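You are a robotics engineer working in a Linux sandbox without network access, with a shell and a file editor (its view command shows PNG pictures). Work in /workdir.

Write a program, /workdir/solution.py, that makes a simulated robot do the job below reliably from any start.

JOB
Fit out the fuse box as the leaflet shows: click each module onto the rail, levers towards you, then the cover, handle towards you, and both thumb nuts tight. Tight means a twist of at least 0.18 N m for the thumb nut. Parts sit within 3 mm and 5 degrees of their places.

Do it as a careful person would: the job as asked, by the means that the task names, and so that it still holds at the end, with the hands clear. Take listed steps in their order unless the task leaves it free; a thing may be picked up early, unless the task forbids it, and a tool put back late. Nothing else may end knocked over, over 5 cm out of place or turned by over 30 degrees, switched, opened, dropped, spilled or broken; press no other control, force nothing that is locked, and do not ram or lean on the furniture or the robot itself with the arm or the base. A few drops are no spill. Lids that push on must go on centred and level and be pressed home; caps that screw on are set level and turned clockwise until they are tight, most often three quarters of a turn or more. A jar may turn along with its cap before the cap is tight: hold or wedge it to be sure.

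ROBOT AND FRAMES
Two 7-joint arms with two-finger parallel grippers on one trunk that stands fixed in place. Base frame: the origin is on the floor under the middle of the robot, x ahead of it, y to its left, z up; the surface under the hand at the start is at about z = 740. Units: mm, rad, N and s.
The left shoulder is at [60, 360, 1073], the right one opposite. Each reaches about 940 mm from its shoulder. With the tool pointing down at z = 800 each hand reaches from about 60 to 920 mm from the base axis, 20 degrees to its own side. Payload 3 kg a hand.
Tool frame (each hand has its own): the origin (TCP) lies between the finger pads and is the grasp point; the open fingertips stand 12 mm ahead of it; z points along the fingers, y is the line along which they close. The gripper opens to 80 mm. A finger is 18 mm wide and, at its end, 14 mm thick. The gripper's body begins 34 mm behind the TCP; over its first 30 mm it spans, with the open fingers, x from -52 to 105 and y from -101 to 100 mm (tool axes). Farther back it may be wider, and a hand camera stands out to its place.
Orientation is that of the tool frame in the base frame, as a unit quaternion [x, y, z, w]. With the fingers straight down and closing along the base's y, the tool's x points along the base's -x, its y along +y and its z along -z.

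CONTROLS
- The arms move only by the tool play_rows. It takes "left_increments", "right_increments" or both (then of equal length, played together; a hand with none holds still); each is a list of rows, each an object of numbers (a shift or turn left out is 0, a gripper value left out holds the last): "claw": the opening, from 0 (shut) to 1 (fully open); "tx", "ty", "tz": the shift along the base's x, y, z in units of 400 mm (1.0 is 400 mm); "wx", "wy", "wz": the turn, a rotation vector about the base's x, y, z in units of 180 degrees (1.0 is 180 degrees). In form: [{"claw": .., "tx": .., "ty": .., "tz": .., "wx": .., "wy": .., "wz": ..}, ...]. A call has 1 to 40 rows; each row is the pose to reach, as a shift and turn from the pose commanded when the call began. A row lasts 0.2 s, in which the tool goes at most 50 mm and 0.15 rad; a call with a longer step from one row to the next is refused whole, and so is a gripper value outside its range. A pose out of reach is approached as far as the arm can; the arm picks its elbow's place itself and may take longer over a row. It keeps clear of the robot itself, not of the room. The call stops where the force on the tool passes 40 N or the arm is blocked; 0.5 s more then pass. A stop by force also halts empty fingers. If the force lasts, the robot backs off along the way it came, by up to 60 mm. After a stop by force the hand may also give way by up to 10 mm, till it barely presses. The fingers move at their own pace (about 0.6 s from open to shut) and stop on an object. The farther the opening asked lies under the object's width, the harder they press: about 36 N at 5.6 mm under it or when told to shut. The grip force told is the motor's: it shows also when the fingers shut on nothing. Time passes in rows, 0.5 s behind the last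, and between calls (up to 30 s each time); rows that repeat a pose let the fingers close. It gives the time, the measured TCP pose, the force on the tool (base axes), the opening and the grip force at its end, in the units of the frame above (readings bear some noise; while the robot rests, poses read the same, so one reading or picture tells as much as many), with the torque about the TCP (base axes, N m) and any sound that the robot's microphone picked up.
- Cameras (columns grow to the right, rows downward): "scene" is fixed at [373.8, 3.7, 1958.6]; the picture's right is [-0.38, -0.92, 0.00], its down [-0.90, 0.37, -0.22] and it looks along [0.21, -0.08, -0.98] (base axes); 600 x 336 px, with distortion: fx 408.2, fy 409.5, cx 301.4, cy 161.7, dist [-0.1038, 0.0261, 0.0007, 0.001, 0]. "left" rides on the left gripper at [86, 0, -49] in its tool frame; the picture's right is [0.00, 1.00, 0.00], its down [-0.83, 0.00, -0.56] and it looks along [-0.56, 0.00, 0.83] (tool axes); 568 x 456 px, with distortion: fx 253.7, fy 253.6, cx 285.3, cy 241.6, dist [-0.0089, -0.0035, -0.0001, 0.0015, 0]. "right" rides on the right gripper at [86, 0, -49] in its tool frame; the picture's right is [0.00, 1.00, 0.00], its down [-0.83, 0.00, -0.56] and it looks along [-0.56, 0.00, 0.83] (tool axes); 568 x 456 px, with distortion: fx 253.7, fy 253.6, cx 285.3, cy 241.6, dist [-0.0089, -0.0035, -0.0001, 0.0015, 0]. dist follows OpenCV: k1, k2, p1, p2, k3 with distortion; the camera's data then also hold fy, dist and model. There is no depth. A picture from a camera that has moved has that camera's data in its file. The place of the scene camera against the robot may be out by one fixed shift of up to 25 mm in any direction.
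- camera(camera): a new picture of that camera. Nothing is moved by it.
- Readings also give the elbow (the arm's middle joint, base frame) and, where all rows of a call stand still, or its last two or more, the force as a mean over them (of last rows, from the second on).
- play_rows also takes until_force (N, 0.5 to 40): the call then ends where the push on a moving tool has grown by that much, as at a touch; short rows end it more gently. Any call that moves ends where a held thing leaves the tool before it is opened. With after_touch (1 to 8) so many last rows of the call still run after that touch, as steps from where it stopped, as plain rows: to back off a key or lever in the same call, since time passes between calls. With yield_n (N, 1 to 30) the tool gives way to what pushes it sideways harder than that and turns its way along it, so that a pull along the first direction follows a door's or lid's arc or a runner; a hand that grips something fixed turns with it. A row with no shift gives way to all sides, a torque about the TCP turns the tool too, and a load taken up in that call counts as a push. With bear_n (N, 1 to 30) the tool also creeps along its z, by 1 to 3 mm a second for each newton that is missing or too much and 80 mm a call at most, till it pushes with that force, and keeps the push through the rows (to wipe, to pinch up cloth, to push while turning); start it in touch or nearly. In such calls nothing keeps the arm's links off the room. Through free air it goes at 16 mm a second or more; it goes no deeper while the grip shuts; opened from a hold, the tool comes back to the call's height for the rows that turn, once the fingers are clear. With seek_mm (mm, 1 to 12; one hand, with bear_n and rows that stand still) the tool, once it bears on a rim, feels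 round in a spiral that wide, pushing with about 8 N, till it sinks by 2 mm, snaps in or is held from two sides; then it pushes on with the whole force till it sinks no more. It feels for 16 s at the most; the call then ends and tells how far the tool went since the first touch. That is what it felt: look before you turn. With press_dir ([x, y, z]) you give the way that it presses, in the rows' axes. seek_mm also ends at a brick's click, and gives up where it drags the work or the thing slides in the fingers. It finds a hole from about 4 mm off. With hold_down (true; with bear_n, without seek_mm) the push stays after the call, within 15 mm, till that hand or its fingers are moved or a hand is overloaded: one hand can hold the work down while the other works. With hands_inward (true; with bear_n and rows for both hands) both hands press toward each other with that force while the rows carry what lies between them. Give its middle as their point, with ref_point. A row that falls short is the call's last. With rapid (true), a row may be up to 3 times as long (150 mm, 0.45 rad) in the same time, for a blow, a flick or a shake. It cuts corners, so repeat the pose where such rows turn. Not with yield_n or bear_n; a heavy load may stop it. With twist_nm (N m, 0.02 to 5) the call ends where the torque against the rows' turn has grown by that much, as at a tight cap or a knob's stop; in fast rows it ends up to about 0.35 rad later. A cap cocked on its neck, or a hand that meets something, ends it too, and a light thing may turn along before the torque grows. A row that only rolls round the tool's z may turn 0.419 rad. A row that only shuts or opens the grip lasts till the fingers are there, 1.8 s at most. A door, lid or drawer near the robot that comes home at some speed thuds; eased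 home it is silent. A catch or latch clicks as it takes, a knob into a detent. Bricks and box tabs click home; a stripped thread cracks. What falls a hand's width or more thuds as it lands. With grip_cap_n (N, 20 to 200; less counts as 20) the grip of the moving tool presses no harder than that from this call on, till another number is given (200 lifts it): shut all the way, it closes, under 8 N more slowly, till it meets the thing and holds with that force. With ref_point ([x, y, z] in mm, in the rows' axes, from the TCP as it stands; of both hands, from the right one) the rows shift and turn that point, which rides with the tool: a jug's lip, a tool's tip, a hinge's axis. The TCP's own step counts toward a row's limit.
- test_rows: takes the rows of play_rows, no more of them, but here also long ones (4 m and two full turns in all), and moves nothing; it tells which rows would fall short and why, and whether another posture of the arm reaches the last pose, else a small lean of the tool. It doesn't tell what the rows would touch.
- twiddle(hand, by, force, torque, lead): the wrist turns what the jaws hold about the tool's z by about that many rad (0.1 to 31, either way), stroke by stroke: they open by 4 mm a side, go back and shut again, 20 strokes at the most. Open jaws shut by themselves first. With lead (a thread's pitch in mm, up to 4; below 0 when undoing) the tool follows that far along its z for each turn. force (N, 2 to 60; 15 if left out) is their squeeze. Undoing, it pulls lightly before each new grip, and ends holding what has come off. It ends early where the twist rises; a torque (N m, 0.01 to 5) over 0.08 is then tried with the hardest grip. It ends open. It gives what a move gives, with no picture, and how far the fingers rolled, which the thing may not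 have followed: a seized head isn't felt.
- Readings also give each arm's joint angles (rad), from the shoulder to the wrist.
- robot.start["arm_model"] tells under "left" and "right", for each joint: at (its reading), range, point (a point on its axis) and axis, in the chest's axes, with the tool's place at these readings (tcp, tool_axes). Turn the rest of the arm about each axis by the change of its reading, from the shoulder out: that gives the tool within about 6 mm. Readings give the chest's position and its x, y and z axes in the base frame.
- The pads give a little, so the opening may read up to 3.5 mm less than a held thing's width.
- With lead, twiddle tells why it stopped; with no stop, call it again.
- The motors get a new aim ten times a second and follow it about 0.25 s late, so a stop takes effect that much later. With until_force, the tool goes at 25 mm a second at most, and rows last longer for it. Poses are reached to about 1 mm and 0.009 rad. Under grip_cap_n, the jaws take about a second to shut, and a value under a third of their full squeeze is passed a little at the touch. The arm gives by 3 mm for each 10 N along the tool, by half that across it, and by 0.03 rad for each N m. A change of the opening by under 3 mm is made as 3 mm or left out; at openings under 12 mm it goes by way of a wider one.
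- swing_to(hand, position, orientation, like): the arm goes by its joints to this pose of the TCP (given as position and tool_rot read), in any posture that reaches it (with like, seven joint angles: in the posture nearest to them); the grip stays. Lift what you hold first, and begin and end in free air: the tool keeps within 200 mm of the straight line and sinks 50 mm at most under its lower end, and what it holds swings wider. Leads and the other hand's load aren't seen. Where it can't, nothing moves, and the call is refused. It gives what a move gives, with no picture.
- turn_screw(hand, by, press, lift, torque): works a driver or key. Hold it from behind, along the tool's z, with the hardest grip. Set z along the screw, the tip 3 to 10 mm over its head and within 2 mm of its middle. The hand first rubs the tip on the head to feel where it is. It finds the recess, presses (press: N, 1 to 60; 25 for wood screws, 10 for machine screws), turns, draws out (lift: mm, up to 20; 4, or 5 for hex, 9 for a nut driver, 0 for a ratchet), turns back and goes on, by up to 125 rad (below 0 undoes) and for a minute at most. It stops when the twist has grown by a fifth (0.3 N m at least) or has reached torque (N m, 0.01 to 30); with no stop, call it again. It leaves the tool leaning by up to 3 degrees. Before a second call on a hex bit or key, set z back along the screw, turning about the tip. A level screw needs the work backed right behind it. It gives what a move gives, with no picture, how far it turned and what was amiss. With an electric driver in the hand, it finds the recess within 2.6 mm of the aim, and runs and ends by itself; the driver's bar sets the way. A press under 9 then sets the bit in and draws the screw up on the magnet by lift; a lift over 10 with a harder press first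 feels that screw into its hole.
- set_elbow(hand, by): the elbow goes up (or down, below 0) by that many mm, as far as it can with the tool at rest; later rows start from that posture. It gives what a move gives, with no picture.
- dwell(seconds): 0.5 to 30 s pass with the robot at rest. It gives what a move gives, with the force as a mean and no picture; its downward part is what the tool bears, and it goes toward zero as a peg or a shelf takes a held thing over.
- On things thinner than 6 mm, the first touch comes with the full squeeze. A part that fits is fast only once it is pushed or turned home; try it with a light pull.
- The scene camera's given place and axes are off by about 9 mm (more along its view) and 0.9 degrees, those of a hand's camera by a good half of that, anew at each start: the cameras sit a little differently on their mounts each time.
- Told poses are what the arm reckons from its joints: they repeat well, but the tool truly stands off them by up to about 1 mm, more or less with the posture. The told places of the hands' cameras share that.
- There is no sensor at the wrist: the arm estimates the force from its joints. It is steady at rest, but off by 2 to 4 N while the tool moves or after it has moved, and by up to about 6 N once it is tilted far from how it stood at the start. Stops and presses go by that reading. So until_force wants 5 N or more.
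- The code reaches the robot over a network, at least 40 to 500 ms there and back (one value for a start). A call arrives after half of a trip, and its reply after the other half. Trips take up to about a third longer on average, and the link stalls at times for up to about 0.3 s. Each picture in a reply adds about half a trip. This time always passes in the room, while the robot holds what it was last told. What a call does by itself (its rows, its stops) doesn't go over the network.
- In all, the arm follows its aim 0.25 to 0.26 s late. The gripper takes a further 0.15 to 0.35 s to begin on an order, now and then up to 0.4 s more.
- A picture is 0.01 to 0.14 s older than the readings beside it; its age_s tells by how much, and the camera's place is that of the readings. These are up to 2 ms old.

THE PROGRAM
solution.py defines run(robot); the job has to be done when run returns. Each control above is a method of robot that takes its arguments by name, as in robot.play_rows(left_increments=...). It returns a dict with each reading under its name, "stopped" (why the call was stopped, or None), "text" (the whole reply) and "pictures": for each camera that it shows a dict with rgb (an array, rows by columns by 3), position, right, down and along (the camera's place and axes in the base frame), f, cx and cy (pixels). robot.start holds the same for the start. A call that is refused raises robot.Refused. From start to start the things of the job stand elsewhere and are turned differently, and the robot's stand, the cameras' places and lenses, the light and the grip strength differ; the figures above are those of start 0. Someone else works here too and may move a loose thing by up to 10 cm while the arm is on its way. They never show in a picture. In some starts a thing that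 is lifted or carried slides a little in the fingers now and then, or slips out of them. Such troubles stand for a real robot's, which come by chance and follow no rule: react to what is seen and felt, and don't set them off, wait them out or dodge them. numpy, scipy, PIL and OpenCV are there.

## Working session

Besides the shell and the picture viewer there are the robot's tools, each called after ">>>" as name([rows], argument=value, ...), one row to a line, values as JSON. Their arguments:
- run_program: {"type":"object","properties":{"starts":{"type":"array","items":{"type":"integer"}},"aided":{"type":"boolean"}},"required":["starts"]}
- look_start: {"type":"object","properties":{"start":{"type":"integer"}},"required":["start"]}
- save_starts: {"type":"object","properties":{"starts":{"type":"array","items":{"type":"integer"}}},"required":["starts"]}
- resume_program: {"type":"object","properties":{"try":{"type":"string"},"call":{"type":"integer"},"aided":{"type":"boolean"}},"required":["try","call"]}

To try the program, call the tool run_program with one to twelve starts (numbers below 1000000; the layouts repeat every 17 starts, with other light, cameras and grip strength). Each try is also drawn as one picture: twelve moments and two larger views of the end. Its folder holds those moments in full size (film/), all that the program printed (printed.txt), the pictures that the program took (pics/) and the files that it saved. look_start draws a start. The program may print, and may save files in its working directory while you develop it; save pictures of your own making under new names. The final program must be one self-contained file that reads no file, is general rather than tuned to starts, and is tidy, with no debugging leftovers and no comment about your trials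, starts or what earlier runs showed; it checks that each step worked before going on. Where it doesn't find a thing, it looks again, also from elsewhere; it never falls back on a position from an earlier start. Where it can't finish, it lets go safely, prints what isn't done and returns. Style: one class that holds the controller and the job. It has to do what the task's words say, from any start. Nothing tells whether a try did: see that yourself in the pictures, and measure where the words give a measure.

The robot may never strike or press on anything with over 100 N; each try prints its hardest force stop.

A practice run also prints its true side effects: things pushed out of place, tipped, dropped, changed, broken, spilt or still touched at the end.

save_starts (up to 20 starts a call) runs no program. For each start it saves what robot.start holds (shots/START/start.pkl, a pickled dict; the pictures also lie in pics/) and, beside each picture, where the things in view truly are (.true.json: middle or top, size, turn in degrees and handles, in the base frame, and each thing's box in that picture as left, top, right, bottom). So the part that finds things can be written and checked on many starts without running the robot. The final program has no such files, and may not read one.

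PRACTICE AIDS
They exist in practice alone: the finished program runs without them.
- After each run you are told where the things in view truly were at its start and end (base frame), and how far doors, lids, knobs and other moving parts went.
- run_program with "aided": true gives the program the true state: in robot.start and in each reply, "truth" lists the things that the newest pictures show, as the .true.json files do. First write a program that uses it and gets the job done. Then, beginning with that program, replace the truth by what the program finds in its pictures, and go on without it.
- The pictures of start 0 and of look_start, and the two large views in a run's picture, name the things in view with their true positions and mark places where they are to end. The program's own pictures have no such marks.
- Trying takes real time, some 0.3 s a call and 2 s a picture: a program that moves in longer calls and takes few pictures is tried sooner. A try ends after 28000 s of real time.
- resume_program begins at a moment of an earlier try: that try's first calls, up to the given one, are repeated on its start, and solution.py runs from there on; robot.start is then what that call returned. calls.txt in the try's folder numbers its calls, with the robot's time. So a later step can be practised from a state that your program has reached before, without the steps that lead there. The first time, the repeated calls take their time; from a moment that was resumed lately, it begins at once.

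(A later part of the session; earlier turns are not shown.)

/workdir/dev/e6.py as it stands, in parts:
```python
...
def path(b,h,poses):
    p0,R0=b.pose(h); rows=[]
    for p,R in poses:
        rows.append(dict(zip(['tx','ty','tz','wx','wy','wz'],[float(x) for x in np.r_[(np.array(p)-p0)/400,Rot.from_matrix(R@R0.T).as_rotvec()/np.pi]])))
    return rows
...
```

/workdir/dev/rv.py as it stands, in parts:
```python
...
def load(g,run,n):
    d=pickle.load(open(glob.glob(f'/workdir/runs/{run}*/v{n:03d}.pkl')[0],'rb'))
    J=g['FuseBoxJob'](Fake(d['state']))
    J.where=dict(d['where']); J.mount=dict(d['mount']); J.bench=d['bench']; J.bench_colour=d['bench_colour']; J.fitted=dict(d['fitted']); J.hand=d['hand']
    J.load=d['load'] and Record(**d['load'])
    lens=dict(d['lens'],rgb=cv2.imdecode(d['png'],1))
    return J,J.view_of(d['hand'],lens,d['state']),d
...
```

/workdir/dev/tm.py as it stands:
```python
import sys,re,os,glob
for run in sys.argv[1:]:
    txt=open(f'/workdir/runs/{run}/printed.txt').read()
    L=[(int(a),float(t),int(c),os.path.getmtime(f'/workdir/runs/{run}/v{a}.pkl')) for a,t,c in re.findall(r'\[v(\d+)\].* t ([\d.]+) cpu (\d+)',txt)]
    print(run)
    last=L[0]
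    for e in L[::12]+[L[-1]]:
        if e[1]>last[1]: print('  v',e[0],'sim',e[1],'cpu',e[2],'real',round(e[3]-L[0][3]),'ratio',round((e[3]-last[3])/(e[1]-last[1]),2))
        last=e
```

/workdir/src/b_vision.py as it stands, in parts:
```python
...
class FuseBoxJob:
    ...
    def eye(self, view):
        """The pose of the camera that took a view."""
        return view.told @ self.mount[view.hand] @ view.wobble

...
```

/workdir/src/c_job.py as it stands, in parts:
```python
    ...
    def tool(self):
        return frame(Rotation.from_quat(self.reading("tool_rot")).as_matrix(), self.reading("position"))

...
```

```bash
cd /workdir; f=runs/014_start80/printed.txt; sed -n 690,800p $f | cut -c1-260
```

```text
  plan grey weighed 49 cpu 92
      0 left part [480. -78. 918.] [ 0. -1.  0.] grip [ 0.  -2.1 64.1] w 45 lean 52 yaw 91 posture [426.  39.  90.] cost 0.0
      288 left part [ 510. -200.  740.] [0. 0. 1.] grip [ 0.  -2.1 64.1] w 45 lean 38 yaw 0 posture [591.  33. 158.] cost 2.3
      288 right part [ 510. -200.  740.] [0. 0. 1.] grip [ 0.  0. 61.] w 45 lean 0 yaw 0 posture [395.  19.  65.] cost 0.21
      1 right part [ 710. -160.  759.] [-0.  0.  1.] grip [ 0.  0. 61.] w 45 lean 0 yaw 90 posture [594.  43. -28.] cost 0.1
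      > l [ 507.9 -200.   844.1] miss [ 0.9  0.   0.6  0.   0.1 -0.1] F [ 0.  -2.9 -3.9] w 44.8 
  [v104] left [ 508.8 -200.   844.7] t 912.1 cpu 92
    grip grey 0.74 [41, 43, 44, 43, 33, 48, 29, 19, 23, 22, 0, 19] [ 0.1   0.53  0.46 -0.25  1.18  0.11]
      > l [ 506.4 -200.2  792.4] miss [ 0.   0.3 11.7 -0.3  0.1 -0. ] F [-0.2 -2.7 -1.7] w 44.8 {'until_force': 8} stopped in row 20 (left hand): the force on the tool changed by as much as was asked; the commanded pose now lies on the row's line, as far along
      > l [ 506.4 -200.2  792.4] miss [-0.1  0.3 11.7 -0.3  0.1 -0. ] F [-0.1 -3.4 -2.6] w 44.8 {'until_force': 8} stopped in row 3 (left hand): the force on the tool changed by as much as was asked; the commanded pose now lies on the row's line, as far along 
      > l [ 506.3 -199.9  804.1] miss [0. 0. 0. 0. 0. 0.] F [-0.4 -3.4 -2.6] w 57.8 
      > l [ 477.8 -199.5  846.9] miss [ 0.3  0.2 -0.4 -0.  -0.  -0. ] F [ 0.7 -1.9 -1.8] w 57.8 
      > l [ 400.  560. 1050.] miss [-0.7 -0.1  0.3  0.1  0.  -0.1] F [-1.5 -0.9 -0.9] w 79.8 
  plan grey weighed 2 cpu 93
      0 right part [ 510. -200.  740.] [0. 0. 1.] grip [ 0.  0. 61.] w 45 lean 0 yaw 0 posture [395.  19.  65.] cost 0.21
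      1 right part [ 710. -160.  759.] [-0.  0.  1.] grip [ 0.  0. 61.] w 45 lean 0 yaw 90 posture [594.  43. -28.] cost 0.1
      > r [ 510. -200.  920.] miss [ 0.3 -0.2 -0.1  0.1  0.1 -0.1] F [-0.9 -1.3 -0.6] w 58.0 
  [v105] right [ 510.3 -200.2  919.9] t 934.8 cpu 93
    found grey 0.96 0.41 [ 510.5 -199.   740. ] [0. 0. 1.] -90 of 1
      > r [ 510.3 -198.9  846. ] miss [-0.5 -0.9  0.1 -0.2 -0.2  0.3] F [-0.1 -0.3 -0.7] w 58.0 
  [v106] right [ 509.8 -199.8  846.1] t 937.2 cpu 93
    found grey 0.93 0.43 [ 509.9 -199.8  739.9] [0. 0. 1.] -90 of 1
      > r [ 509.9 -199.8  800.9] miss [-0.2  1.5  0.3  0.   0.3 -0.3] F [ 0.4 -0.4 -0.7] w 58.0 {'until_force': 8}
      > r [ 509.7 -198.3  801.2] miss [ 0.  -0.4  0.2  0.1 -0.1 -0.1] F [-0.6 -0.4  0. ] w 44.8 
      > r [ 509.7 -198.7  831.4] miss [ 0.5 -0.4 -0.6  0.2 -0.   0.1] F [-0.2  0.2 -1.5] w 44.8 
      > r [ 510.2 -199.1  920. ] miss [-0.6 -0.3 -0.1 -0.   0.  -0.1] F [-0.6 -0.7 -3.1] w 44.8 
  plan grey weighed 2 cpu 94
      0 right part [ 510. -199.  858.] [-0.  0.  1.] grip [ 0.  -0.2 61.5] w 45 lean 0 yaw 0 posture [393.  37.  64.] cost 0.0
      1 right part [ 710. -160.  759.] [-0.  0.  1.] grip [ 0.  -0.2 61.5] w 45 lean 0 yaw 90 posture [594.  43. -28.] cost 0.0
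      > r [ 710.4 -158.6  910.5] miss [ 0.4  0.9  0.3 -0.1 -0.4 -0.1] F [ 0.4 -0.5 -2. ] w 44.8 
      > r [ 710.4 -158.6  910.5] miss [ 0.  -0.3 -0.2  0.2 -0.   0.4] F [ 0.3 -1.  -3.1] w 44.8 
  [v107] right [ 710.4 -158.9  910.3] t 952.5 cpu 94
    grip grey 0.85 [79, 78, 78, 77, 78, 68, 51, 43, 27, 30, 21, 24] [ 0.09  0.28  0.27 -0.17  0.33 -0.08]
    case 0.79 374 [ 710.03 -205.76  739.53] 0.06
      > r [ 710.1 -158.7  834.3] miss [ 0.2  0.6  0.5  0.   0.2 -0.1] F [-0.6 -0.3 -1.7] w 44.8 {'until_force': 8}
  [v108] right [ 710.3 -158.1  834.8] t 958.0 cpu 95
    still 0.83
      > r [ 710.1 -161.2  828.3] miss [-0.   0.2  0.2  0.2 -0.  -0.1] F [ 1.3  2.6 -1.2] w 44.8 
      > r [ 710.1 -161.2  825.5] miss [ 0.2  0.1  1.6  0.2  0.1 -0.1] F [-0.9  2.9  1.9] w 44.8 
      > r [ 710.1 -161.2  824.1] miss [-0.   0.3  2.3  0.  -0.   0. ] F [-2.7  2.5  5. ] w 44.8 
      > r [ 710.1 -161.2  823.4] miss [-0.   0.3  2.8  0.  -0.   0. ] F [-3.1  3.   9.8] w 44.8 
      > r [ 710.1 -161.2  823.2] miss [-0.   0.3  2.   0.  -0.   0. ] F [-4.7  2.6 14. ] w 44.8 
      > r [ 710.1 -161.2  822.2] miss [-0.   0.5  2.2  0.1  0.1  0. ] F [-7.1  2.4 18.6] w 44.8 
      > r [ 710.1 -161.2  821.4] miss [0.4 0.3 1.3 0.1 0.2 0.2] F [-7.3  2.9 20.8] w 44.8 
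      > r [ 710.1 -161.2  819.7] miss [-0.   0.3  1.4  0.   0.2  0. ] F [-6.9  2.3 23.7] w 44.8  heard: snap
    pressed 0.81 True
      > r [ 710.6 -158.8  834.7] miss [ -0.5  -2.3 -13.6  -0.2  -0.4  -0.1] F [ 1.1  2.1 -0.5] w 44.8 
      > r [ 710.1 -161.1  821.1] miss [ 0.  -0.6  0.2 -0.4  0.1  0. ] F [ 0.7 -0.5 -0.2] w 57.8 
      > r [ 710.2 -161.7  874.3] miss [-0.3  0.4 -0.6 -0.2  0.2  0. ] F [-0.1 -1.7 -0.7] w 57.8 
  [v109] right [ 709.9 -161.3  873.7] t 973.6 cpu 95
    case 0.78 367 [ 710.   -205.71  739.53] 0.1
    seated grey 0.83 [ 0.55 -0.02  0.16  0.06 -0.14 -0.06]
== red 973.6
      > r [ 400. -560. 1050.] miss [ 0.2  0.  -0.2 -0.3 -0.3  0.3] F [0.5 0.6 0. ] w 79.8 
  drag red left [861.26  38.57 793.19] lean 45.00000000000001 (array(688.7), array(16.23), np.float64(-49.18613824153715)) [[20.0, 20.0], [40.0, 40.0], [40.0, 60.0], [40.0, 80.0], [40.0, 100.0], [40.0, 120.0]]
      > l [861.3  38.6 920. ] miss [ 0.4  0.3 -0.3  0.   0.3 -0.1] F [-1.  -2.4 -1.6] w 11.6 
  [v110] left [861.7  38.9 919.7] t 988.1 cpu 97
    found red 0.94 0.33 [873.5  14.5 762.4] [-0.07 -1.   -0.  ] 25 of 1
      > l [861.4  38.5 814.6] miss [-1.7  1.7 62.7 -0.6  0.3  0. ] F [ 1.2 -3.4 -2.4] w 11.6  left hand out of reach, approached as far as the arm can: row 2 (row 2: joint 1, 2 at its end (1 is at the shoulder); short by 9.0 mm and 0.0 rad)
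Setback: the left hand didn't get through: out of reach.
      > l [831.2  40.1 920. ] miss [-0.7  0.1 -1.1  0.  -0.  -0. ] F [-1.7 -2.5 -0.5] w 11.6 
      > l [ 480.  400. 1000.] miss [ 0.  -0.1  0.   0.2 -0.  -0. ] F [ 0.4 -0.2 -0.6] w 80.0 
  [v111] left [ 480.   399.9 1000. ] t 999.0 cpu 97
      > l [ 740.  380. 1000.] miss [ 0.4 -0.6  0.3 -0.1  0.  -0.1] F [ 0.  -2.2  1. ] w 80.0 
  [v112] left [ 740.4  379.4 1000.3] t 1002.0 cpu 97
      > l [ 720.  120. 1000.] miss [0.6 1.  0.2 0.  0.2 0.1] F [ 0.1 -0.1  0.4] w 80.0 
  [v113] left [ 720.6  121.  1000.2] t 1005.1 cpu 97
      > l [620.  60. 980.] miss [-0.6 -1.1  0.2  0.3 -0.  -0.1] F [-1.2  0.  -1.5] w 80.0 
  [v114] left [619.4  58.9 980.2] t 1009.1 cpu 97
      > l [ 480.   80. 1000.] miss [ 0.3  0.7 -0.7  0.   0.1  0.1] F [ 0.7 -1.2 -1.2] w 80.0 
  [v115] left [480.3  80.7 999.3] t 1013.2 cpu 97
      > l [620. 100. 980.] miss [-0.4 -0.2  0.2 -0.   0.1 -0.1] F [ 0.3 -2.  -0.2] w 80.0 
  [v116] left [619.6  99.8 980.2] t 1017.4 cpu 97
      > l [620. 400. 980.] miss [ 0.2 -0.3  0.3  0.  -0.2 -0. ] F [ 1.8 -0.2 -0.6] w 80.0 
  [v117] left [620.2 399.7 980.3] t 1020.8 cpu 97
      > l [ 400.  560. 1050.] miss [-0.3  0.4 -0.1 -0.   0.1  0.1] F [-0.9 -1.4 -1.7] w 80.0 
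      > r [ 480. -520. 1000.] miss [0.2 0.1 0.  0.2 0.1 0.1] F [ 0.5 -1.9  0.1] w 79.8 
  [v118] right [ 480.2 -519.9 1000. ] t 1026.8 cpu 97
      > r [ 730. -500. 1000.] miss [-0.2  0.1 -0.1 -0.2  0.   0. ] F [-0.3 -1.1 -0.5] w 79.8 
  [v119] right [ 729.8 -499.9  999.9] t 1030.0 cpu 97
      > r [ 720. -200. 1000.] miss [-0.3 -0.5 -0.4  0.1 -0.1 -0.1] F [ 1.3 -0.8 -0.3] w 79.8 
  [v120] right [ 719.7 -200.5  999.6] t 1033.4 cpu 98
      > r [ 620. -140.  980.] miss [ 0.5 -0.2  0.8 -0.1  0.1  0.1] F [-0.7 -0.8 -1. ] w 79.8 
  [v121] right [ 620.5 -140.2  980.8] t 1037.4 cpu 98
      > r [ 480. -160. 1000.] miss [-0.6 -0.1 -0.8  0.2 -0.1  0.1] F [ 0.6 -1.7 -0.1] w 79.8 
  [v122] right [ 479.4 -160.1  999.2] t 1041.5 cpu 98
      > r [ 620. -170.  980.] miss [ 0.3 -0.1 -0.1 -0.1 -0.  -0.2] F [-1.  -0.7 -0.3] w 79.8 
  [v123] right [ 620.3 -170.1  979.9] t 1045.8 cpu 98
      > r [ 620. -480.  980.] miss [-0.3  0.3  0.3 -0.3 -0.2  0.3] F [ 0.3 -0.6 -0.4] w 79.8 
  [v124] right [ 619.7 -479.7  980.3] t 1049.1 cpu 98
    found case 0.82 0.3 [ 710.3 -205.3  739.8] [0. 0. 1.] 0 of 1
    found leaflet 0.94 0.3 [ 911.6 -205.   740. ] [-0.5   0.    0.87] 0 of 1
    found cover 0.97 0.97 [ 742.4 -609.8  740.1] [-0. -0.  1.] 127 of 1
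    found holder 0.75 0.9 [717.4 139.8 739.6] [ 0. -0.  1.] -3 of 1
    found first nut 0.97 0.54 [ 596.8 -430.2  739.8] [ 0. -0.  1.] -7 of 1
    found second nut 0.98 0.49 [ 506.1 -331.3  739.9] [-0.  0.  1.] 76 of 1
    found red 0.92 0.63 [873.4  13.9 761.4] [-0.07 -1.   -0.01] 24 of 1
      > r [ 400. -560. 1050.] miss [-0.3  0.1  0.7 -0.3 -0.1 -0.2] F [ 0.2 -0.1  0.1] w 79.8 
  drag red left [861.65  38.24 793.57] lean 45.00000000000001 (array(689.08), array(16.28), np.float64(-49.63070418207667)) [[20.0, 20.0], [40.0, 40.0], [40.0, 60.0], [40.0, 80.0], [40.0, 100.0], [40.0, 120.0]]
      > l [861.6  38.2 920. ] miss [ 0.9  2.2 -0.8 -0.3  0.2  0.4] F [-1.1 -0.3 -1.8] w 12.0 
  [v125] left [862.5  40.4 919.2] t 1069.8 cpu 106
    found red 0.94 0.32 [873.4  13.5 762.3] [-0.06 -1.    0.  ] 25 of 1
      > l [861.3  37.3 814.6] miss [  1.3   3.4 105.   -1.1   0.6   0.3] F [-0.9 -0.2 -1.8] w 12.0  left hand out of reach, approached as far as the arm can: row 1 (row 1: joint 1 at its end (1 is at the shoulder); short by 26.0 mm and 0.0 rad)
Setback: the left hand didn't get through: out of reach.
      > l [834.4  40.7 947.9] miss [-0.4  0.1  0.2  0.2  0.2  0.2] F [-0.3 -1.5 -1.4] w 12.0 
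      > l [ 480.  400. 1000.] miss [-0.1 -0.1  0.   0.1 -0.1 -0. ] F [-0.9 -1.  -1.4] w 80.0 
  [v126] left [ 479.9  399.9 1000. ] t 1081.5 cpu 106
      > l [ 740.  380. 1000.] miss [-0.1  0.   0.1 -0.1  0.3 -0.1] F [-0.7 -0.9  1.2] w 80.0 
  [v127] left [ 739.9  380.  1000.1] t 1084.6 cpu 106
      > l [ 720.  120. 1000.] miss [-0.6  0.  -0.8 -0.2  0.   0. ] F [ 1.   0.5 -0.8] w 80.0 
  [v128] left [719.4 120.  999.2] t 1087.9 cpu 106
```

```bash
cd /workdir; cat > dev/k1.py <<'EOF'
import pickle, numpy as np, json
np.set_printoptions(precision=2, suppress=True, linewidth=200)
s=pickle.load(open('/workdir/shots/0/start.pkl','rb'))
print(s.keys())
print(json.dumps(s['arm_model'],default=lambda a:np.asarray(a).tolist()))
for run,rng in (('014_start80',range(96,150)),('014_start83',range(68,78)),('014_start73',range(66,72))):
    print(run)
    for n in rng:
        d=pickle.load(open(f'/workdir/runs/{run}/v{n:03d}.pkl','rb')); h=d['hand']; st=d['state']
        if h=='left': print(n,h,np.array(st[h+'_position']),np.array(st[h+'_joint angles']),np.array(st[h+'_elbow']))
EOF
python3 dev/k1.py; cat dev/tm.py >/dev/null; python3 dev/tm.py 012_start44 | head
```

```text
dict_keys(['stopped', 'text', 'time_s', 'left_position', 'left_tool_rot', 'left_force', 'left_moment', 'left_grip_width', 'left_finger_force', 'left_joint angles', 'left_elbow', 'right_position', 'right_tool_rot', 'right_force', 'right_moment', 'right_grip_width', 'right_finger_force', 'right_joint angles', 'right_elbow', 'chest position', 'chest axes', 'pictures', 'arm_model'])
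{"left": {"at": [0.13265, -0.09477, 0.10629, 2.35934, 0.01344, 0.87633, 0.23038], "range": [[-2.86234, 2.86234], [-1.72788, 1.72788], [-2.86234, 2.86234], [0.10472, 3.03687], [-2.86234, 2.86234], [-0.57596, 3.12414], [-3.64774, 2.07694]], "point": [[60.0, 360.0, 0.0], [60.0, 360.0, 0.0], [30.4, 364.0, 314.6], [110.1, 344.5, 322.3], [448.6, 264.1, 140.1], [448.6, 264.1, 140.1], [534.3, 244.0, 33.1]], "axis": [[0.0, 0.0, -1.0], [0.1322, 0.9912, 0.0], [0.0938, -0.0125, -0.9955], [0.2362, 0.9717, 0.01], [-0.7483, 0.1753, 0.6398], [0.2278, 0.9737, -0.0003], [-0.0002, 0.0004, 1.0]], "slides": [false, false, false, false, false, false, false], "tcp": [534.4, 244.0, -66.9], "tool_axes": [[-1.0, -0.0006, -0.0002], [-0.0006, 1.0, -0.0004], [0.0002, -0.0004, -1.0]]}, "right": {"at": [0.09023, 0.04346, -0.01065, 2.00835, 0.00122, 1.08856, 0.07906], "range": [[-2.86234, 2.86234], [-1.72788, 1.72788], [-2.86234, 2.86234], [0.10472, 3.03687], [-2.86234, 2.86234], [-0.57596, 3.12414], [-3.64774, 2.07694]], "point": [[60.0, -360.0, 0.0], [60.0, -360.0, 0.0], [73.7, -358.8, 315.7], [155.8, -352.2, 312.1], [533.2, -322.2, 207.6], [533.2, -322.2, 207.6], [621.1, -315.2, 100.7]], "axis": [[0.0, 0.0, 1.0], [-0.0901, 0.9959, 0.0], [0.0433, 0.0039, 0.9991], [-0.0795, 0.9968, -0.0005], [0.8837, 0.0702, -0.4627], [-0.0789, 0.9969, 0.0006], [0.0012, 0.0007, -1.0]], "slides": [false, false, false, false, false, false, false], "tcp": [621.2, -315.1, 0.7], "tool_axes": [[-1.0, 0.0, -0.0012], [0.0, 1.0, 0.0007], [0.0012, 0.0007, -1.0]]}}
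014_start80
96 left [740.3 380.1 998.8] [ 0.48  0.63 -0.67  1.48  0.38  1.27 -0.25] [ 295.1  295.  1291.1]
97 left [ 719.8  119.5 1001. ] [ 0.75  0.67 -0.57  1.37  0.38  1.29  0.15] [ 272.8  221.1 1278.1]
98 left [620.   61.8 980. ] [ 1.17  0.45 -0.8   1.86  0.59  0.99  1.49] [ 188.9  208.  1332. ]
99 left [480.2  79.7 999.5] [ 1.16  0.1  -0.63  2.13  0.2   1.17  0.42] [ 142.9  289.8 1380.9]
100 left [620.  100.  980.3] [ 0.98  0.39 -0.56  1.84  0.05  1.04 -1.15] [ 200.1  231.2 1337.9]
101 left [620.4 398.7 980.6] [ 0.62  0.2  -0.71  2.12  0.17  0.88 -1.75] [ 191.1  331.9 1371. ]
102 left [478.8  22.9 919.6] [ 1.03  0.19 -0.5   2.39  1.61  0.81  0.78] [ 161.  269. 1370.]
103 left [478.8  21.8 786.6] [ 0.95  0.56 -0.43  2.28  1.9   0.96  0.51] [ 222.1  190.1 1300. ]
104 left [ 508.8 -200.   844.7] [ 1.51  0.84 -0.64  1.78 -0.4   0.34  1.48] [ 127.1   83.9 1234.8]
110 left [861.7  38.9 919.7] [ 2.86 -1.62 -1.6   1.19 -2.28  1.09 -2.05] [ 385.9  368.1 1056.9]
111 left [ 480.   399.9 1000. ] [ 1.49 -1.27 -1.29  2.34 -1.04  1.69  0.74] [ 116.   660.  1188.1]
112 left [ 740.4  379.4 1000.3] [ 2.24 -1.22 -1.61  1.41 -1.17  1.66  0.51] [ 310.   542.  1178.9]
113 left [ 720.6  121.  1000.2] [ 2.69 -1.22 -1.65  1.3  -1.15  1.65  0.84] [ 364.9  418.  1175. ]
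114 left [619.4  58.9 980.2] [ 2.75 -0.53 -2.19  1.87 -0.33  0.92  2.07] [ 270.9  375.1 1322. ]
115 left [480.3  80.7 999.3] [ 2.32 -0.54 -1.66  2.12 -0.39  1.22  0.89] [ 234.1  427.  1340.9]
116 left [619.6  99.8 980.2] [ 2.58 -0.85 -1.81  1.77 -0.97  1.41 -0.55] [ 314.9  426.1 1266.1]
117 left [620.2 399.7 980.3] [ 1.76 -0.91 -1.61  2.06 -0.98  1.25 -1.01] [ 187.9  591.1 1265.1]
125 left [862.5  40.4 919.2] [ 2.86 -1.63 -1.58  1.19 -2.3   1.1  -2.05] [ 386.1  369.  1053. ]
126 left [ 479.9  399.9 1000. ] [ 1.5  -1.29 -1.28  2.34 -1.06  1.7   0.75] [ 117.1  662.1 1184. ]
127 left [ 739.9  380.  1000.1] [ 2.24 -1.24 -1.6   1.41 -1.19  1.68  0.51] [ 311.   543.1 1175. ]
128 left [719.4 120.  999.2] [ 2.68 -1.24 -1.63  1.31 -1.17  1.66  0.84] [ 365.   420.  1171.9]
129 left [620.1  59.8 981. ] [ 2.74 -0.53 -2.18  1.87 -0.33  0.92  2.07] [ 270.9  376.  1321.2]
130 left [481.1  80.7 999.7] [ 2.31 -0.54 -1.66  2.12 -0.39  1.22  0.89] [ 234.9  428.9 1340. ]
131 left [619.4  99.9 979.6] [ 2.58 -0.85 -1.81  1.78 -0.98  1.4  -0.54] [ 314.9  427.  1266.1]
132 left [620.2 400.  980.5] [ 1.76 -0.91 -1.61  2.05 -0.98  1.25 -1.01] [ 188.9  592.1 1263. ]
140 left [860.4  43.1 919.8] [ 0.48  1.   -0.28  1.15  1.65  0.73  1.3 ] [ 343.9  236.  1175. ]
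141 left [880.4  62.2 921.1] [ 0.42  1.06 -0.24  1.05  1.53  0.73  1.38] [ 355.2  248.9 1159.1]
142 left [ 479.2  400.1 1000.1] [ 0.83 -0.31 -0.9   2.44 -0.27  1.09  0.13] [  76.2  438.  1389.9]
143 left [739.6 379.9 999.2] [ 0.57  0.67 -0.79  1.48  0.46  1.28 -0.29] [ 295.   280.2 1285. ]
144 left [ 719.8  119.9 1000.5] [ 0.83  0.71 -0.69  1.36  0.46  1.32  0.11] [ 271.1  208.  1270.9]
145 left [620.3  60.1 980.1] [ 1.28  0.52 -0.93  1.85  0.69  1.03  1.43] [ 181.1  188.9 1323.9]
146 left [479.9  80.3 999.5] [ 1.36  0.11 -0.83  2.13  0.23  1.17  0.41] [ 138.9  285.  1380.8]
147 left [619.9 100.  980.2] [ 1.07  0.42 -0.66  1.83  0.1   1.05 -1.19] [ 195.   218.8 1335. ]
148 left [620.5 400.  979.8] [ 0.74  0.22 -0.83  2.12  0.22  0.88 -1.79] [ 192.   322.7 1369. ]
014_start83
70 left [814.5  51.6 920.2] [ 2.79 -1.41 -1.75  1.32 -1.83  1.16 -2.07] [ 382.8  391.1 1109.9]
71 left [834.9 290.2 920.9] [ 2.34 -1.3  -1.82  1.54 -1.68  0.94 -2.31] [ 333.   527.9 1137.1]
72 left [804.  253.4 920.3] [ 2.59 -1.25 -1.84  1.3  -1.41  1.43 -1.47] [ 363.  453. 1153.]
73 left [803.7 253.9 804.3] [ 2.62 -1.4  -1.94  1.28 -1.52  1.3  -1.43] [ 372.9  451.1 1098. ]
74 left [455.1 -15.  799.6] [ 2.74 -1.17 -1.95  2.01 -1.07  1.11  1.35] [ 368.1  409.  1170.1]
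75 left [420.1  62.  919.7] [ 1.61  0.01 -1.09  2.6   1.62  0.75  0.7 ] [ 131.1  316.  1388.9]
76 left [420.8  62.4 784.5] [ 1.37  0.64 -0.84  2.5   2.04  1.27  0.45] [ 168.   144.1 1293.1]
77 left [420.5  -1.  843.9] [-1.11 -1.27  1.85  1.91  0.71  1.41  1.94] [  -4.9   48.1 1144.9]
014_start73
67 left [601.  299.  919.7] [-0.3   0.22  0.41  2.23 -0.14  0.71  0.21] [ 207.1  371.  1364. ]
68 left [580.6 318.9 920.3] [-0.36  0.15  0.43  2.33 -0.09  0.66  0.14] [ 187.1  370.9 1374.1]
69 left [543.9 303.  920. ] [-0.32  0.01  0.43  2.58 -0.17  0.34  0.41] [ 146.1  352.  1388.1]
70 left [543.2 304.7 800. ] [-0.06  0.38  0.06  2.49 -0.83  0.07  0.94] [ 253.1  366.9 1336.9]
71 left [384.7  -5.9 840.8] [ 0.82  0.71  0.44  2.01 -1.25  1.76 -0.34] [ 215.   144.1 1263. ]
012_start44
  v 13 sim 48.5 cpu 1 real 119 ratio 2.76
  v 25 sim 176.7 cpu 33 real 715 ratio 4.65
  v 37 sim 277.6 cpu 38 real 1099 ratio 3.8
  v 49 sim 378.1 cpu 44 real 1532 ratio 4.31
  v 61 sim 498.7 cpu 58 real 2090 ratio 4.63
  v 68 sim 577.2 cpu 67 real 2378 ratio 3.67
```

```bash
cd /workdir; f=runs/014_start83/printed.txt; n=$(grep -n "== red" $f | head -1 | cut -d: -f1); tail -n +$((n+88)) $f | head -30 | cut -c1-300; grep -l swing_to dev/* runs/*/solution.py 2>/dev/null
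```

```text
      2 left part [420.   0. 740.] [0. 0. 1.] grip [ 0.  -1.6 63.5] w 45 lean 38 yaw 90 posture [ 539.   68. -157.] cost 2.23
      2 right part [420.   0. 740.] [0. 0. 1.] grip [ 0.  0. 61.] w 45 lean 0 yaw 90 posture [426.  22.   0.] cost 0.23
      1 right part [674. -89. 759.] [-0.  0.  1.] grip [ 0.  0. 61.] w 45 lean 0 yaw 90 posture [585.  41. -21.] cost 0.1
      > l [420.   -1.6 843.5] miss [ 0.5  0.6  0.4 -0.3  0.1 -0.1] F [ 0.  -1.5 -1.8] w 45.0 
  [v077] left [420.5  -1.  843.9] t 612.0 cpu 77
    grip red 0.85 [49, 50, 48, 47, 49, 47, 47, 43, 4, 30, 42, 12] [ 0.28  0.04 -0.12  0.16  0.85 -0.19]
      > l [420.3  -2.3 791.6] miss [-0.   0.2 11.8 -0.2  0.  -0.2] F [ 0.8 -0.8  0.2] w 45.0 {'until_force': 8} stopped in row 20 (left hand): the force on the tool changed by as much as was asked; the commanded pose now lies on the row's line, as far along as the tool go
      > l [420.3  -2.3 791.6] miss [-0.  -0.2 11.9  0.1  0.   0.2] F [ 1.8  0.1 -0.3] w 45.0 {'until_force': 8} stopped in row 3 (left hand): the force on the tool changed by as much as was asked; the commanded pose now lies on the row's line, as far along as the tool got
      > l [420.3  -2.5 803.5] miss [0. 0. 0. 0. 0. 0.] F [1.4 0.1 0. ] w 57.9 
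      > l [420.6 -30.8 846.5] miss [-0.6  0.9  0.1  0.2 -0.4  0. ] F [ 0.6 -0.8  0.2] w 57.9 
      > l [ 400.6  538.8 1046.2] miss [  16.6 -648.3 -117.9    0.1    0.1  117.6] F [ 0.1 -1.1 -1.4] w 80.0  left hand out of reach, approached as far as the arm can: row 10 (row 10: joint 7 at its end (1 is at the shoulder); short by 12.0 mm and 0.07 rad)
      > l [ 400.  560. 1050.] miss [  17.4 -669.4 -121.8    0.3    0.1  109.6] F [ 0.2 -1.  -1.4] w 80.0  left hand out of reach, approached as far as the arm can: row 1 (row 1: joint 7 at its end (1 is at the shoulder); short by 22.0 mm and 0.14 rad)
Setback: the left hand didn't get through: out of reach.
      > l [ 417.6 -109.4  968.2] miss [-0.5  0.2  0.2  0.   0.  -0. ] F [ 1.9 -0.5 -0.3] w 80.0 
      > l [ 480.  400. 1000.] miss [ -63.8 -508.9  -32.     9.7   -6.9  109.3] F [ 1.4 -1.1  0.1] w 80.0  left hand out of reach, approached as far as the arm can: row 2 (row 2: joint 2, 7 at its end (1 is at the shoulder); short by 15.0 mm and 0.122 rad)
Setback: the left hand didn't get through: out of reach.
      > l [ 416.2 -109.  1008. ] miss [ 1.   0.1  0.3 -0.  -0.   0.1] F [ 1.4  0.4 -1.8] w 80.0 
      > l [ 480.  400. 1000.] miss [ -62.8 -508.9    8.1    9.7   -6.9  109.3] F [ 1.4  0.4 -1.8] w 80.0  left hand out of reach, approached as far as the arm can: row 2 (row 2: joint 7 at its end (1 is at the shoulder); short by 15.0 mm and 0.14 rad)
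Setback: the left hand didn't get through: out of reach.
      > l [ 417.2 -109.  1048.1] miss [-0.1  0.   0.1 -0.  -0.   0.1] F [ 1.  -0.6 -1.5] w 80.0 
      > l [ 480.  400. 1000.] miss [ -62.9 -505.9   47.8    9.6   -6.8  110.2] F [ 2.   1.2 -1.2] w 80.0  left hand out of reach, approached as far as the arm can: row 2 (row 2: joint 2, 7 at its end (1 is at the shoulder); short by 13.0 mm and 0.122 rad)
Setback: the left hand didn't get through: out of reach.
      > l [ 417.1 -106.  1087.8] miss [-0.5 -0.2 -0.1 -0.1  0.1 -0.2] F [ 1.2 -1.1  0. ] w 80.0 
      > l [ 480.  400. 1000.] miss [ -63.2 -506.1   87.8    9.6   -6.7  110.1] F [ 1.2 -1.1  0.1] w 80.0  left hand out of reach, approached as far as the arm can: row 2 (row 2: joint 7 at its end (1 is at the shoulder); short by 16.0 mm and 0.14 rad)
Setback: the left hand didn't get through: out of reach.
      > l [ 416.8 -106.1 1127.8] miss [-0.3 -0.1 -8.4  0.4  0.2 -0.4] F [ 2.6 -0.8 -1. ] w 80.0  left hand out of reach, approached as far as the arm can: row 3 (row 3: joint 7 at its end (1 is at the shoulder); short by 9.0 mm and 0.0 rad)
      > l [ 480.  400. 1000.] miss [ -63.7 -506.4  119.3   10.1   -7.   109.6] F [ 2.6 -0.7 -0.7] w 80.0  left hand out of reach, approached as far as the arm can: row 2 (row 2: joint 7 at its end (1 is at the shoulder); short by 16.0 mm and 0.14 rad)
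Setback: the left hand didn't get through: out of reach.
      > l [ 416.5 -106.7 1159.3] miss [ -1.5   0.1 -21.8  -0.1  -0.1  -0.4] F [ 0.6 -0.6  0.2] w 80.0  left hand out of reach, approached as far as the arm can: row 2 (row 2: joint 7 at its end (1 is at the shoulder); short by 8.0 mm and 0.0 rad)
Setback: the left hand didn't get through: out of reach.
```

```bash
cd /workdir; cp -r src /tmp/src_014; cat > dev/kin.py <<'EOF'
import numpy as np
from numpy.linalg import inv, norm
from scipy.spatial.transform import Rotation
from types import SimpleNamespace as Record
def frame(axes, origin):
    out = np.eye(4)
    out[:3, :3], out[:3, 3] = axes, origin
    return out
def pose(x=0.0, y=0.0, z=0.0, yaw=0.0, pitch=0.0, roll=0.0):
    return frame(Rotation.from_euler("ZYX", [yaw, pitch, roll], degrees=True).as_matrix(), [x, y, z])

def arm_of(start, hand):
    told = {key: np.array(value, float) for key, value in start["arm_model"][hand].items()}
    return Record(**told, chest=frame(np.transpose(start["chest axes"]), start["chest position"]))


def linkage(arm, angles):
    """For rows of joint angles: the tool's poses, and a point on each joint's axis and its direction."""
    axes, origin, points, directions = arm.chest[None, :3, :3], arm.chest[None, :3, 3], [], []
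    for point, axis, turn in zip(arm.point, arm.axis, (angles - arm.at).T):
        pivot = axes @ point + origin + 0 * turn[:, None]
        axes = axes @ Rotation.from_rotvec(np.outer(turn, axis)).as_matrix()
        origin = pivot - axes @ point
        points.append(pivot)
        directions.append(axes @ axis)
    tools = np.tile(np.eye(4), (len(angles), 1, 1))
    tools[:, :3, :3], tools[:, :3, 3] = axes @ arm.tool_axes.T, axes @ arm.tcp + origin
    return tools, np.stack(points, 1), np.stack(directions, 1)


def joints_for(arm, tool, seeds=None):
    low, high = arm.range.T
    if seeds is None:
        seeds = [(0, 0.4, 0, 1.8, wrist, 1, roll) for wrist in (-1.5, 0, 1.5) for roll in (-2.6, -0.8, 1)]
    angles = np.array(seeds, float)
    for _ in range(40):
        tools, points, directions = linkage(arm, angles)
        miss = np.c_[tool[:3, 3] - tools[:, :3, 3], 300 * Rotation.from_matrix(tool[:3, :3] @ tools[:, :3, :3].transpose(0, 2, 1)).as_rotvec()]
        rates = np.concatenate([np.cross(directions, tools[:, None, :3, 3] - points), 300 * directions], 2)
        strain = angles - np.clip(angles, low + [.7,.5,2.86,.7,.9,.9,.7], high - [.7,.5,2.86,.4,.9,.6,.7])
        stiff = (strain != 0) * np.array([4, 4, 1, 4, 4, 4, 4])
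        step = np.linalg.solve(rates @ rates.transpose(0, 2, 1) + np.eye(7) * (stiff + 1)[:, None], rates @ miss[..., None] - (stiff * strain)[..., None])[..., 0]
        angles = np.clip(angles + step / np.maximum(1, np.abs(step).max(1, keepdims=True) / 0.4), low + 0.12, high - 0.12)
    cost = np.where(norm(miss, axis=1) < 3, (stiff * strain ** 2).sum(1), np.inf)
    return (angles[cost.argmin()], cost.min()) if np.isfinite(cost.min()) else (None, np.inf)
EOF
cat > dev/k2.py <<'EOF'
import pickle,sys,time
sys.path.insert(0,'/workdir/dev')
from kin import *
np.set_printoptions(precision=2, suppress=True, linewidth=200)
s=pickle.load(open('/workdir/shots/0/start.pkl','rb'))
arms={h:arm_of(s,h) for h in ('left','right')}
for run,rng in (('014_start80',list(range(1,15))+[102,103,104,105,107,110,140,141]),('014_start83',range(68,78)),('014_start73',range(66,72))):
    print(run)
    for n in rng:
        d=pickle.load(open(f'/workdir/runs/{run}/v{n:03d}.pkl','rb')); h=d['hand']; st=d['state']
        q=np.array(st[h+'_joint angles']); T=frame(Rotation.from_quat(st[h+'_tool_rot']).as_matrix(),st[h+'_position'])
        F,P,A=linkage(arms[h],q[None])
        t=time.time(); r,c=joints_for(arms[h],T); t=time.time()-t
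        print(n,h,T[:3,3].round(),'fk err',round(norm(F[0,:3,3]-T[:3,3]),1),q,'ik',r,round(c,2),round(t,3))
EOF
export OMP_NUM_THREADS=1 OPENBLAS_NUM_THREADS=1; python3 dev/k2.py
```

```text
014_start80
1 right [ 480. -520. 1000.] fk err 0.7 [-0.17 -0.12 -0.18  2.37 -0.09  1.06 -0.28] ik [-0.34 -0.11 -0.    2.37 -0.07  1.05 -0.3 ] 0.0 0.025
2 right [ 730. -500. 1000.] fk err 0.5 [-0.12  0.54 -0.1   1.48  0.04  1.22 -0.23] ik [-0.2   0.53  0.    1.48 -0.02  1.22 -0.2 ] 0.0 0.024
3 right [ 720. -200. 1000.] fk err 0.7 [0.21 0.52 0.02 1.51 0.01 1.2  0.23] ik [ 0.23  0.52 -0.    1.51  0.02  1.2   0.22] 0.0 0.023
4 right [ 620. -140.  980.] fk err 0.7 [ 0.41  0.25 -0.07  2.    0.24  0.88  1.58] ik [ 0.49  0.25 -0.16  2.    0.27  0.88  1.56] 0.16 0.025
5 right [ 480. -160. 1001.] fk err 1.3 [ 0.37 -0.03  0.03  2.25  0.11  1.16  0.35] ik [ 0.41 -0.03 -0.    2.25  0.11  1.16  0.35] 0.0 0.025
6 right [ 621. -170.  979.] fk err 0.6 [ 0.29  0.26  0.08  1.96 -0.22  0.99 -1.07] ik [ 0.37  0.26 -0.    1.96 -0.19  0.99 -1.09] 0.0 0.027
7 right [ 620. -480.  980.] fk err 0.3 [-0.11  0.18 -0.1   2.09  0.02  0.87 -1.8 ] ik [-0.21  0.18  0.    2.09 -0.    0.88 -1.78] 0.0 0.027
8 left [ 480.  400. 1000.] fk err 0.6 [ 0.01 -0.19 -0.1   2.44 -0.04  1.06 -0.06] ik [-0.09 -0.19  0.    2.44 -0.01  1.06 -0.07] 0.0 0.025
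9 left [ 740.  381. 1000.] fk err 0.9 [ 0.02  0.52 -0.07  1.49  0.03  1.22 -0.06] ik [-0.03  0.52 -0.    1.49 -0.    1.21 -0.04] 0.0 0.024
10 left [ 720.  120. 1000.] fk err 0.8 [0.31 0.59 0.04 1.38 0.   1.24 0.35] ik [ 0.34  0.59 -0.    1.38  0.03  1.24  0.33] 0.0 0.023
11 left [620.  61. 980.] fk err 0.5 [ 0.52  0.33 -0.07  1.88  0.25  0.9   1.7 ] ik [ 0.72  0.34 -0.29  1.88  0.34  0.91  1.64] 0.36 0.024
12 left [480.  80. 999.] fk err 0.7 [0.46 0.08 0.08 2.13 0.14 1.17 0.48] ik [0.54 0.08 0.   2.13 0.14 1.17 0.47] 0.0 0.023
13 left [620. 100. 980.] fk err 1.1 [ 0.34  0.35  0.15  1.83 -0.24  1.07 -0.97] ik [ 0.48  0.34 -0.    1.83 -0.18  1.06 -1.  ] 0.0 0.023
14 left [620. 400. 980.] fk err 0.6 [-0.06  0.15 -0.02  2.13  0.01  0.87 -1.64] ik [-0.08  0.15  0.    2.13  0.    0.87 -1.64] 0.0 0.023
102 left [479.  23. 920.] fk err 0.8 [ 1.03  0.19 -0.5   2.39  1.61  0.81  0.78] ik [0.54 0.17 0.   2.39 1.57 0.73 0.78] 0.0 0.024
103 left [479.  22. 787.] fk err 1.1 [ 0.95  0.56 -0.43  2.28  1.9   0.96  0.51] ik [0.53 0.52 0.   2.26 1.8  0.78 0.45] 0.0 0.024
104 left [ 509. -200.  845.] fk err 0.3 [ 1.51  0.84 -0.64  1.78 -0.4   0.34  1.48] ik [ 1.49  0.83 -0.62  1.77 -0.44  0.35  1.5 ] 0.44 0.023
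105 right [ 510. -200.  920.] fk err 0.7 [ 0.63  0.04 -0.29  2.46  0.02  0.64  0.33] ik [0.34 0.04 0.   2.46 0.   0.64 0.34] 0.0 0.024
107 right [ 710. -159.  910.] fk err 1.4 [ 0.4   0.58 -0.12  1.67  0.09  0.9  -1.33] ik [ 0.3   0.58 -0.    1.67  0.01  0.89 -1.28] 0.0 0.024
110 left [862.  39. 920.] fk err 1.6 [ 2.86 -1.62 -1.6   1.19 -2.28  1.09 -2.05] ik [ 0.37  0.97  0.    1.19 -0.85  0.35 -2.06] 0.0 0.024
140 left [860.  43. 920.] fk err 1.4 [ 0.48  1.   -0.28  1.15  1.65  0.73  1.3 ] ik [ 0.32  0.99 -0.    1.15  1.44  0.62  1.31] 0.0 0.024
141 left [880.  62. 921.] fk err 0.5 [ 0.42  1.06 -0.24  1.05  1.53  0.73  1.38] ik [ 0.3   1.04 -0.01  1.05  1.34  0.64  1.4 ] 0.0 0.024
014_start83
68 right [ 675. -123.  834.] fk err 0.7 [ 0.7   0.69 -0.37  1.77  0.36  0.75 -1.43] ik [ 0.37  0.64 -0.    1.78  0.02  0.71 -1.22] 0.0 0.023
69 right [ 674. -125.  874.] fk err 0.7 [ 0.73  0.61 -0.41  1.78  0.33  0.81 -1.41] ik [ 0.37  0.57 -0.    1.79  0.01  0.77 -1.21] 0.0 0.024
70 left [814.  52. 920.] fk err 1.4 [ 2.79 -1.41 -1.75  1.32 -1.83  1.16 -2.07] ik [ 0.4   0.82 -0.    1.39 -0.43  0.48 -2.41] 0.0 0.024
71 left [835. 290. 921.] fk err 0.9 [ 2.34 -1.3  -1.82  1.54 -1.68  0.94 -2.31] ik [ 0.06  0.69  0.02  1.65 -0.19  0.28 -2.9 ] 0.01 0.024
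72 left [804. 253. 920.] fk err 0.7 [ 2.59 -1.25 -1.84  1.3  -1.41  1.43 -1.47] ik [ 0.18  0.75 -0.    1.38 -0.25  0.94 -1.86] 0.0 0.024
73 left [804. 254. 804.] fk err 0.1 [ 2.62 -1.4  -1.94  1.28 -1.52  1.3  -1.43] ik [ 0.17  0.94  0.    1.36 -0.3   0.77 -1.8 ] 0.0 0.024
74 left [455. -15. 800.] fk err 0.9 [ 2.74 -1.17 -1.95  2.01 -1.07  1.11  1.35] ik [0.73 0.52 0.   2.09 0.23 0.72 0.54] 0.0 0.024
75 left [420.  62. 920.] fk err 0.6 [ 1.61  0.01 -1.09  2.6   1.62  0.75  0.7 ] ik [0.53 0.   0.   2.6  1.62 0.74 0.7 ] 0.0 0.023
76 left [421.  62. 784.] fk err 0.7 [ 1.37  0.64 -0.84  2.5   2.04  1.27  0.45] ik [0.48 0.43 0.   2.46 1.87 0.87 0.3 ] 0.0 0.024
77 left [420.  -1. 844.] fk err 0.3 [-1.11 -1.27  1.85  1.91  0.71  1.41  1.94] ik [ 0.39  0.62  0.58  1.91 -0.69  1.39 -3.37] 1.04 0.024
014_start73
66 right [ 675. -247.  873.] fk err 1.0 [-0.07  0.51  0.27  1.93 -0.16  0.73 -1.28] ik [ 0.18  0.49 -0.    1.93  0.03  0.72 -1.4 ] 0.0 0.023
67 left [601. 299. 920.] fk err 0.5 [-0.3   0.22  0.41  2.23 -0.14  0.71  0.21] ik [ 0.11  0.21 -0.    2.23 -0.    0.71  0.11] 0.0 0.023
68 left [581. 319. 920.] fk err 0.9 [-0.36  0.15  0.43  2.33 -0.09  0.66  0.14] ik [ 0.08  0.14 -0.    2.33  0.01  0.65  0.07] 0.0 0.023
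69 left [544. 303. 920.] fk err 0.4 [-0.32  0.01  0.43  2.58 -0.17  0.34  0.41] ik [ 0.11  0.01 -0.    2.58 -0.16  0.34  0.4 ] 0.0 0.024
70 left [543. 305. 800.] fk err 0.6 [-0.06  0.38  0.06  2.49 -0.83  0.07  0.94] ik [-0.29  0.4   0.26  2.45 -1.06  0.14  1.11] 0.21 0.023
71 left [385.  -6. 841.] fk err 0.2 [ 0.82  0.71  0.44  2.01 -1.25  1.76 -0.34] ik [ 1.22  0.65  0.    2.03 -1.08  1.55 -0.41] 0.0 0.024
```

```bash
cd /workdir; cat dev/kin.py > solution.py; cat >> solution.py <<'EOF'

def run(robot):
    np.set_printoptions(precision=2, suppress=True, linewidth=200)
    arms = {h: arm_of(robot.start, h) for h in ("left", "right")}
    st = dict(robot.start)
    def lean(x,y,z,yaw,tilt,roll=0): return pose(x,y,z,yaw,180+tilt,roll)
    def swing(h, T):
        nonlocal st
        q0 = np.array(st[h+"_joint angles"]); q1, c = joints_for(arms[h], T)
        if q1 is None:
            print(h, T[:3,3], "no ik"); return
        F = linkage(arms[h], np.linspace(q0, q1, 30))[0][:, :3, 3]
        d = (F[-1]-F[0])/(norm(F[-1]-F[0])+1e-6); r = F-F[0]; s = np.clip(r@d, 0, norm(F[-1]-F[0]))
        print(h, T[:3,3], "like", q1, "dq", np.abs(q1-q0).max().round(2), "line: sink", round(min(F[0,2],F[-1,2])-F[:,2].min()), "off", round(norm(r-np.outer(s,d),axis=1).max()), "len", round(norm(np.diff(F,axis=0),axis=1).sum()))
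        t0 = st["time_s"]
        try:
            st = {**st, **robot.swing_to(hand=h, position=T[:3,3].tolist(), orientation=Rotation.from_matrix(T[:3,:3]).as_quat().tolist(), like=q1.tolist())}
        except robot.Refused as e:
            print("    refused", e); return
        R = Rotation.from_quat(st[h+"_tool_rot"]).as_matrix()
        print("    took", round(st["time_s"]-t0,1), "q", np.array(st[h+"_joint angles"]), "miss", np.array(st[h+"_position"])-T[:3,3], np.degrees(Rotation.from_matrix(R@T[:3,:3].T).as_rotvec()), "F", st[h+"_force"], st["stopped"], [l for l in st["text"].split("\n") if not l.startswith(("left","right","chest","time_s"))])
    swing("right", lean(400,-560,1050,0,0))
    for T in [lean(480,400,1000,0,10), lean(740,380,1000,0,5), lean(620,60,980,80,10), lean(620,100,980,-90,10), lean(400,560,1050,0,0),
              lean(420,25,920,90,0,0)@pose(), pose(420,25,920,90,180-52), pose(420,-2,920,180,180-38), pose(420,-2,920,90,180+38), lean(400,560,1050,0,0),
              pose(353,-36,920,-135,180+77), pose(353,-36,920,-135,180-77), lean(400,560,1050,0,0), pose(861,38,920,-40,180+45), pose(861,38,920,140,180-45), lean(500,300,920,170,0), lean(500,300,920,-120,0),lean(400,560,1050,0,0)]:
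        swing("left", T)
    for T in [lean(800,-575,920,88,0), lean(675,-170,920,90,0), lean(505,-207,920,162,0), lean(710,-133,920,0,0), lean(600,240,920,90,0)]:
        swing("right", T)
EOF
```

```text
(no output)
```

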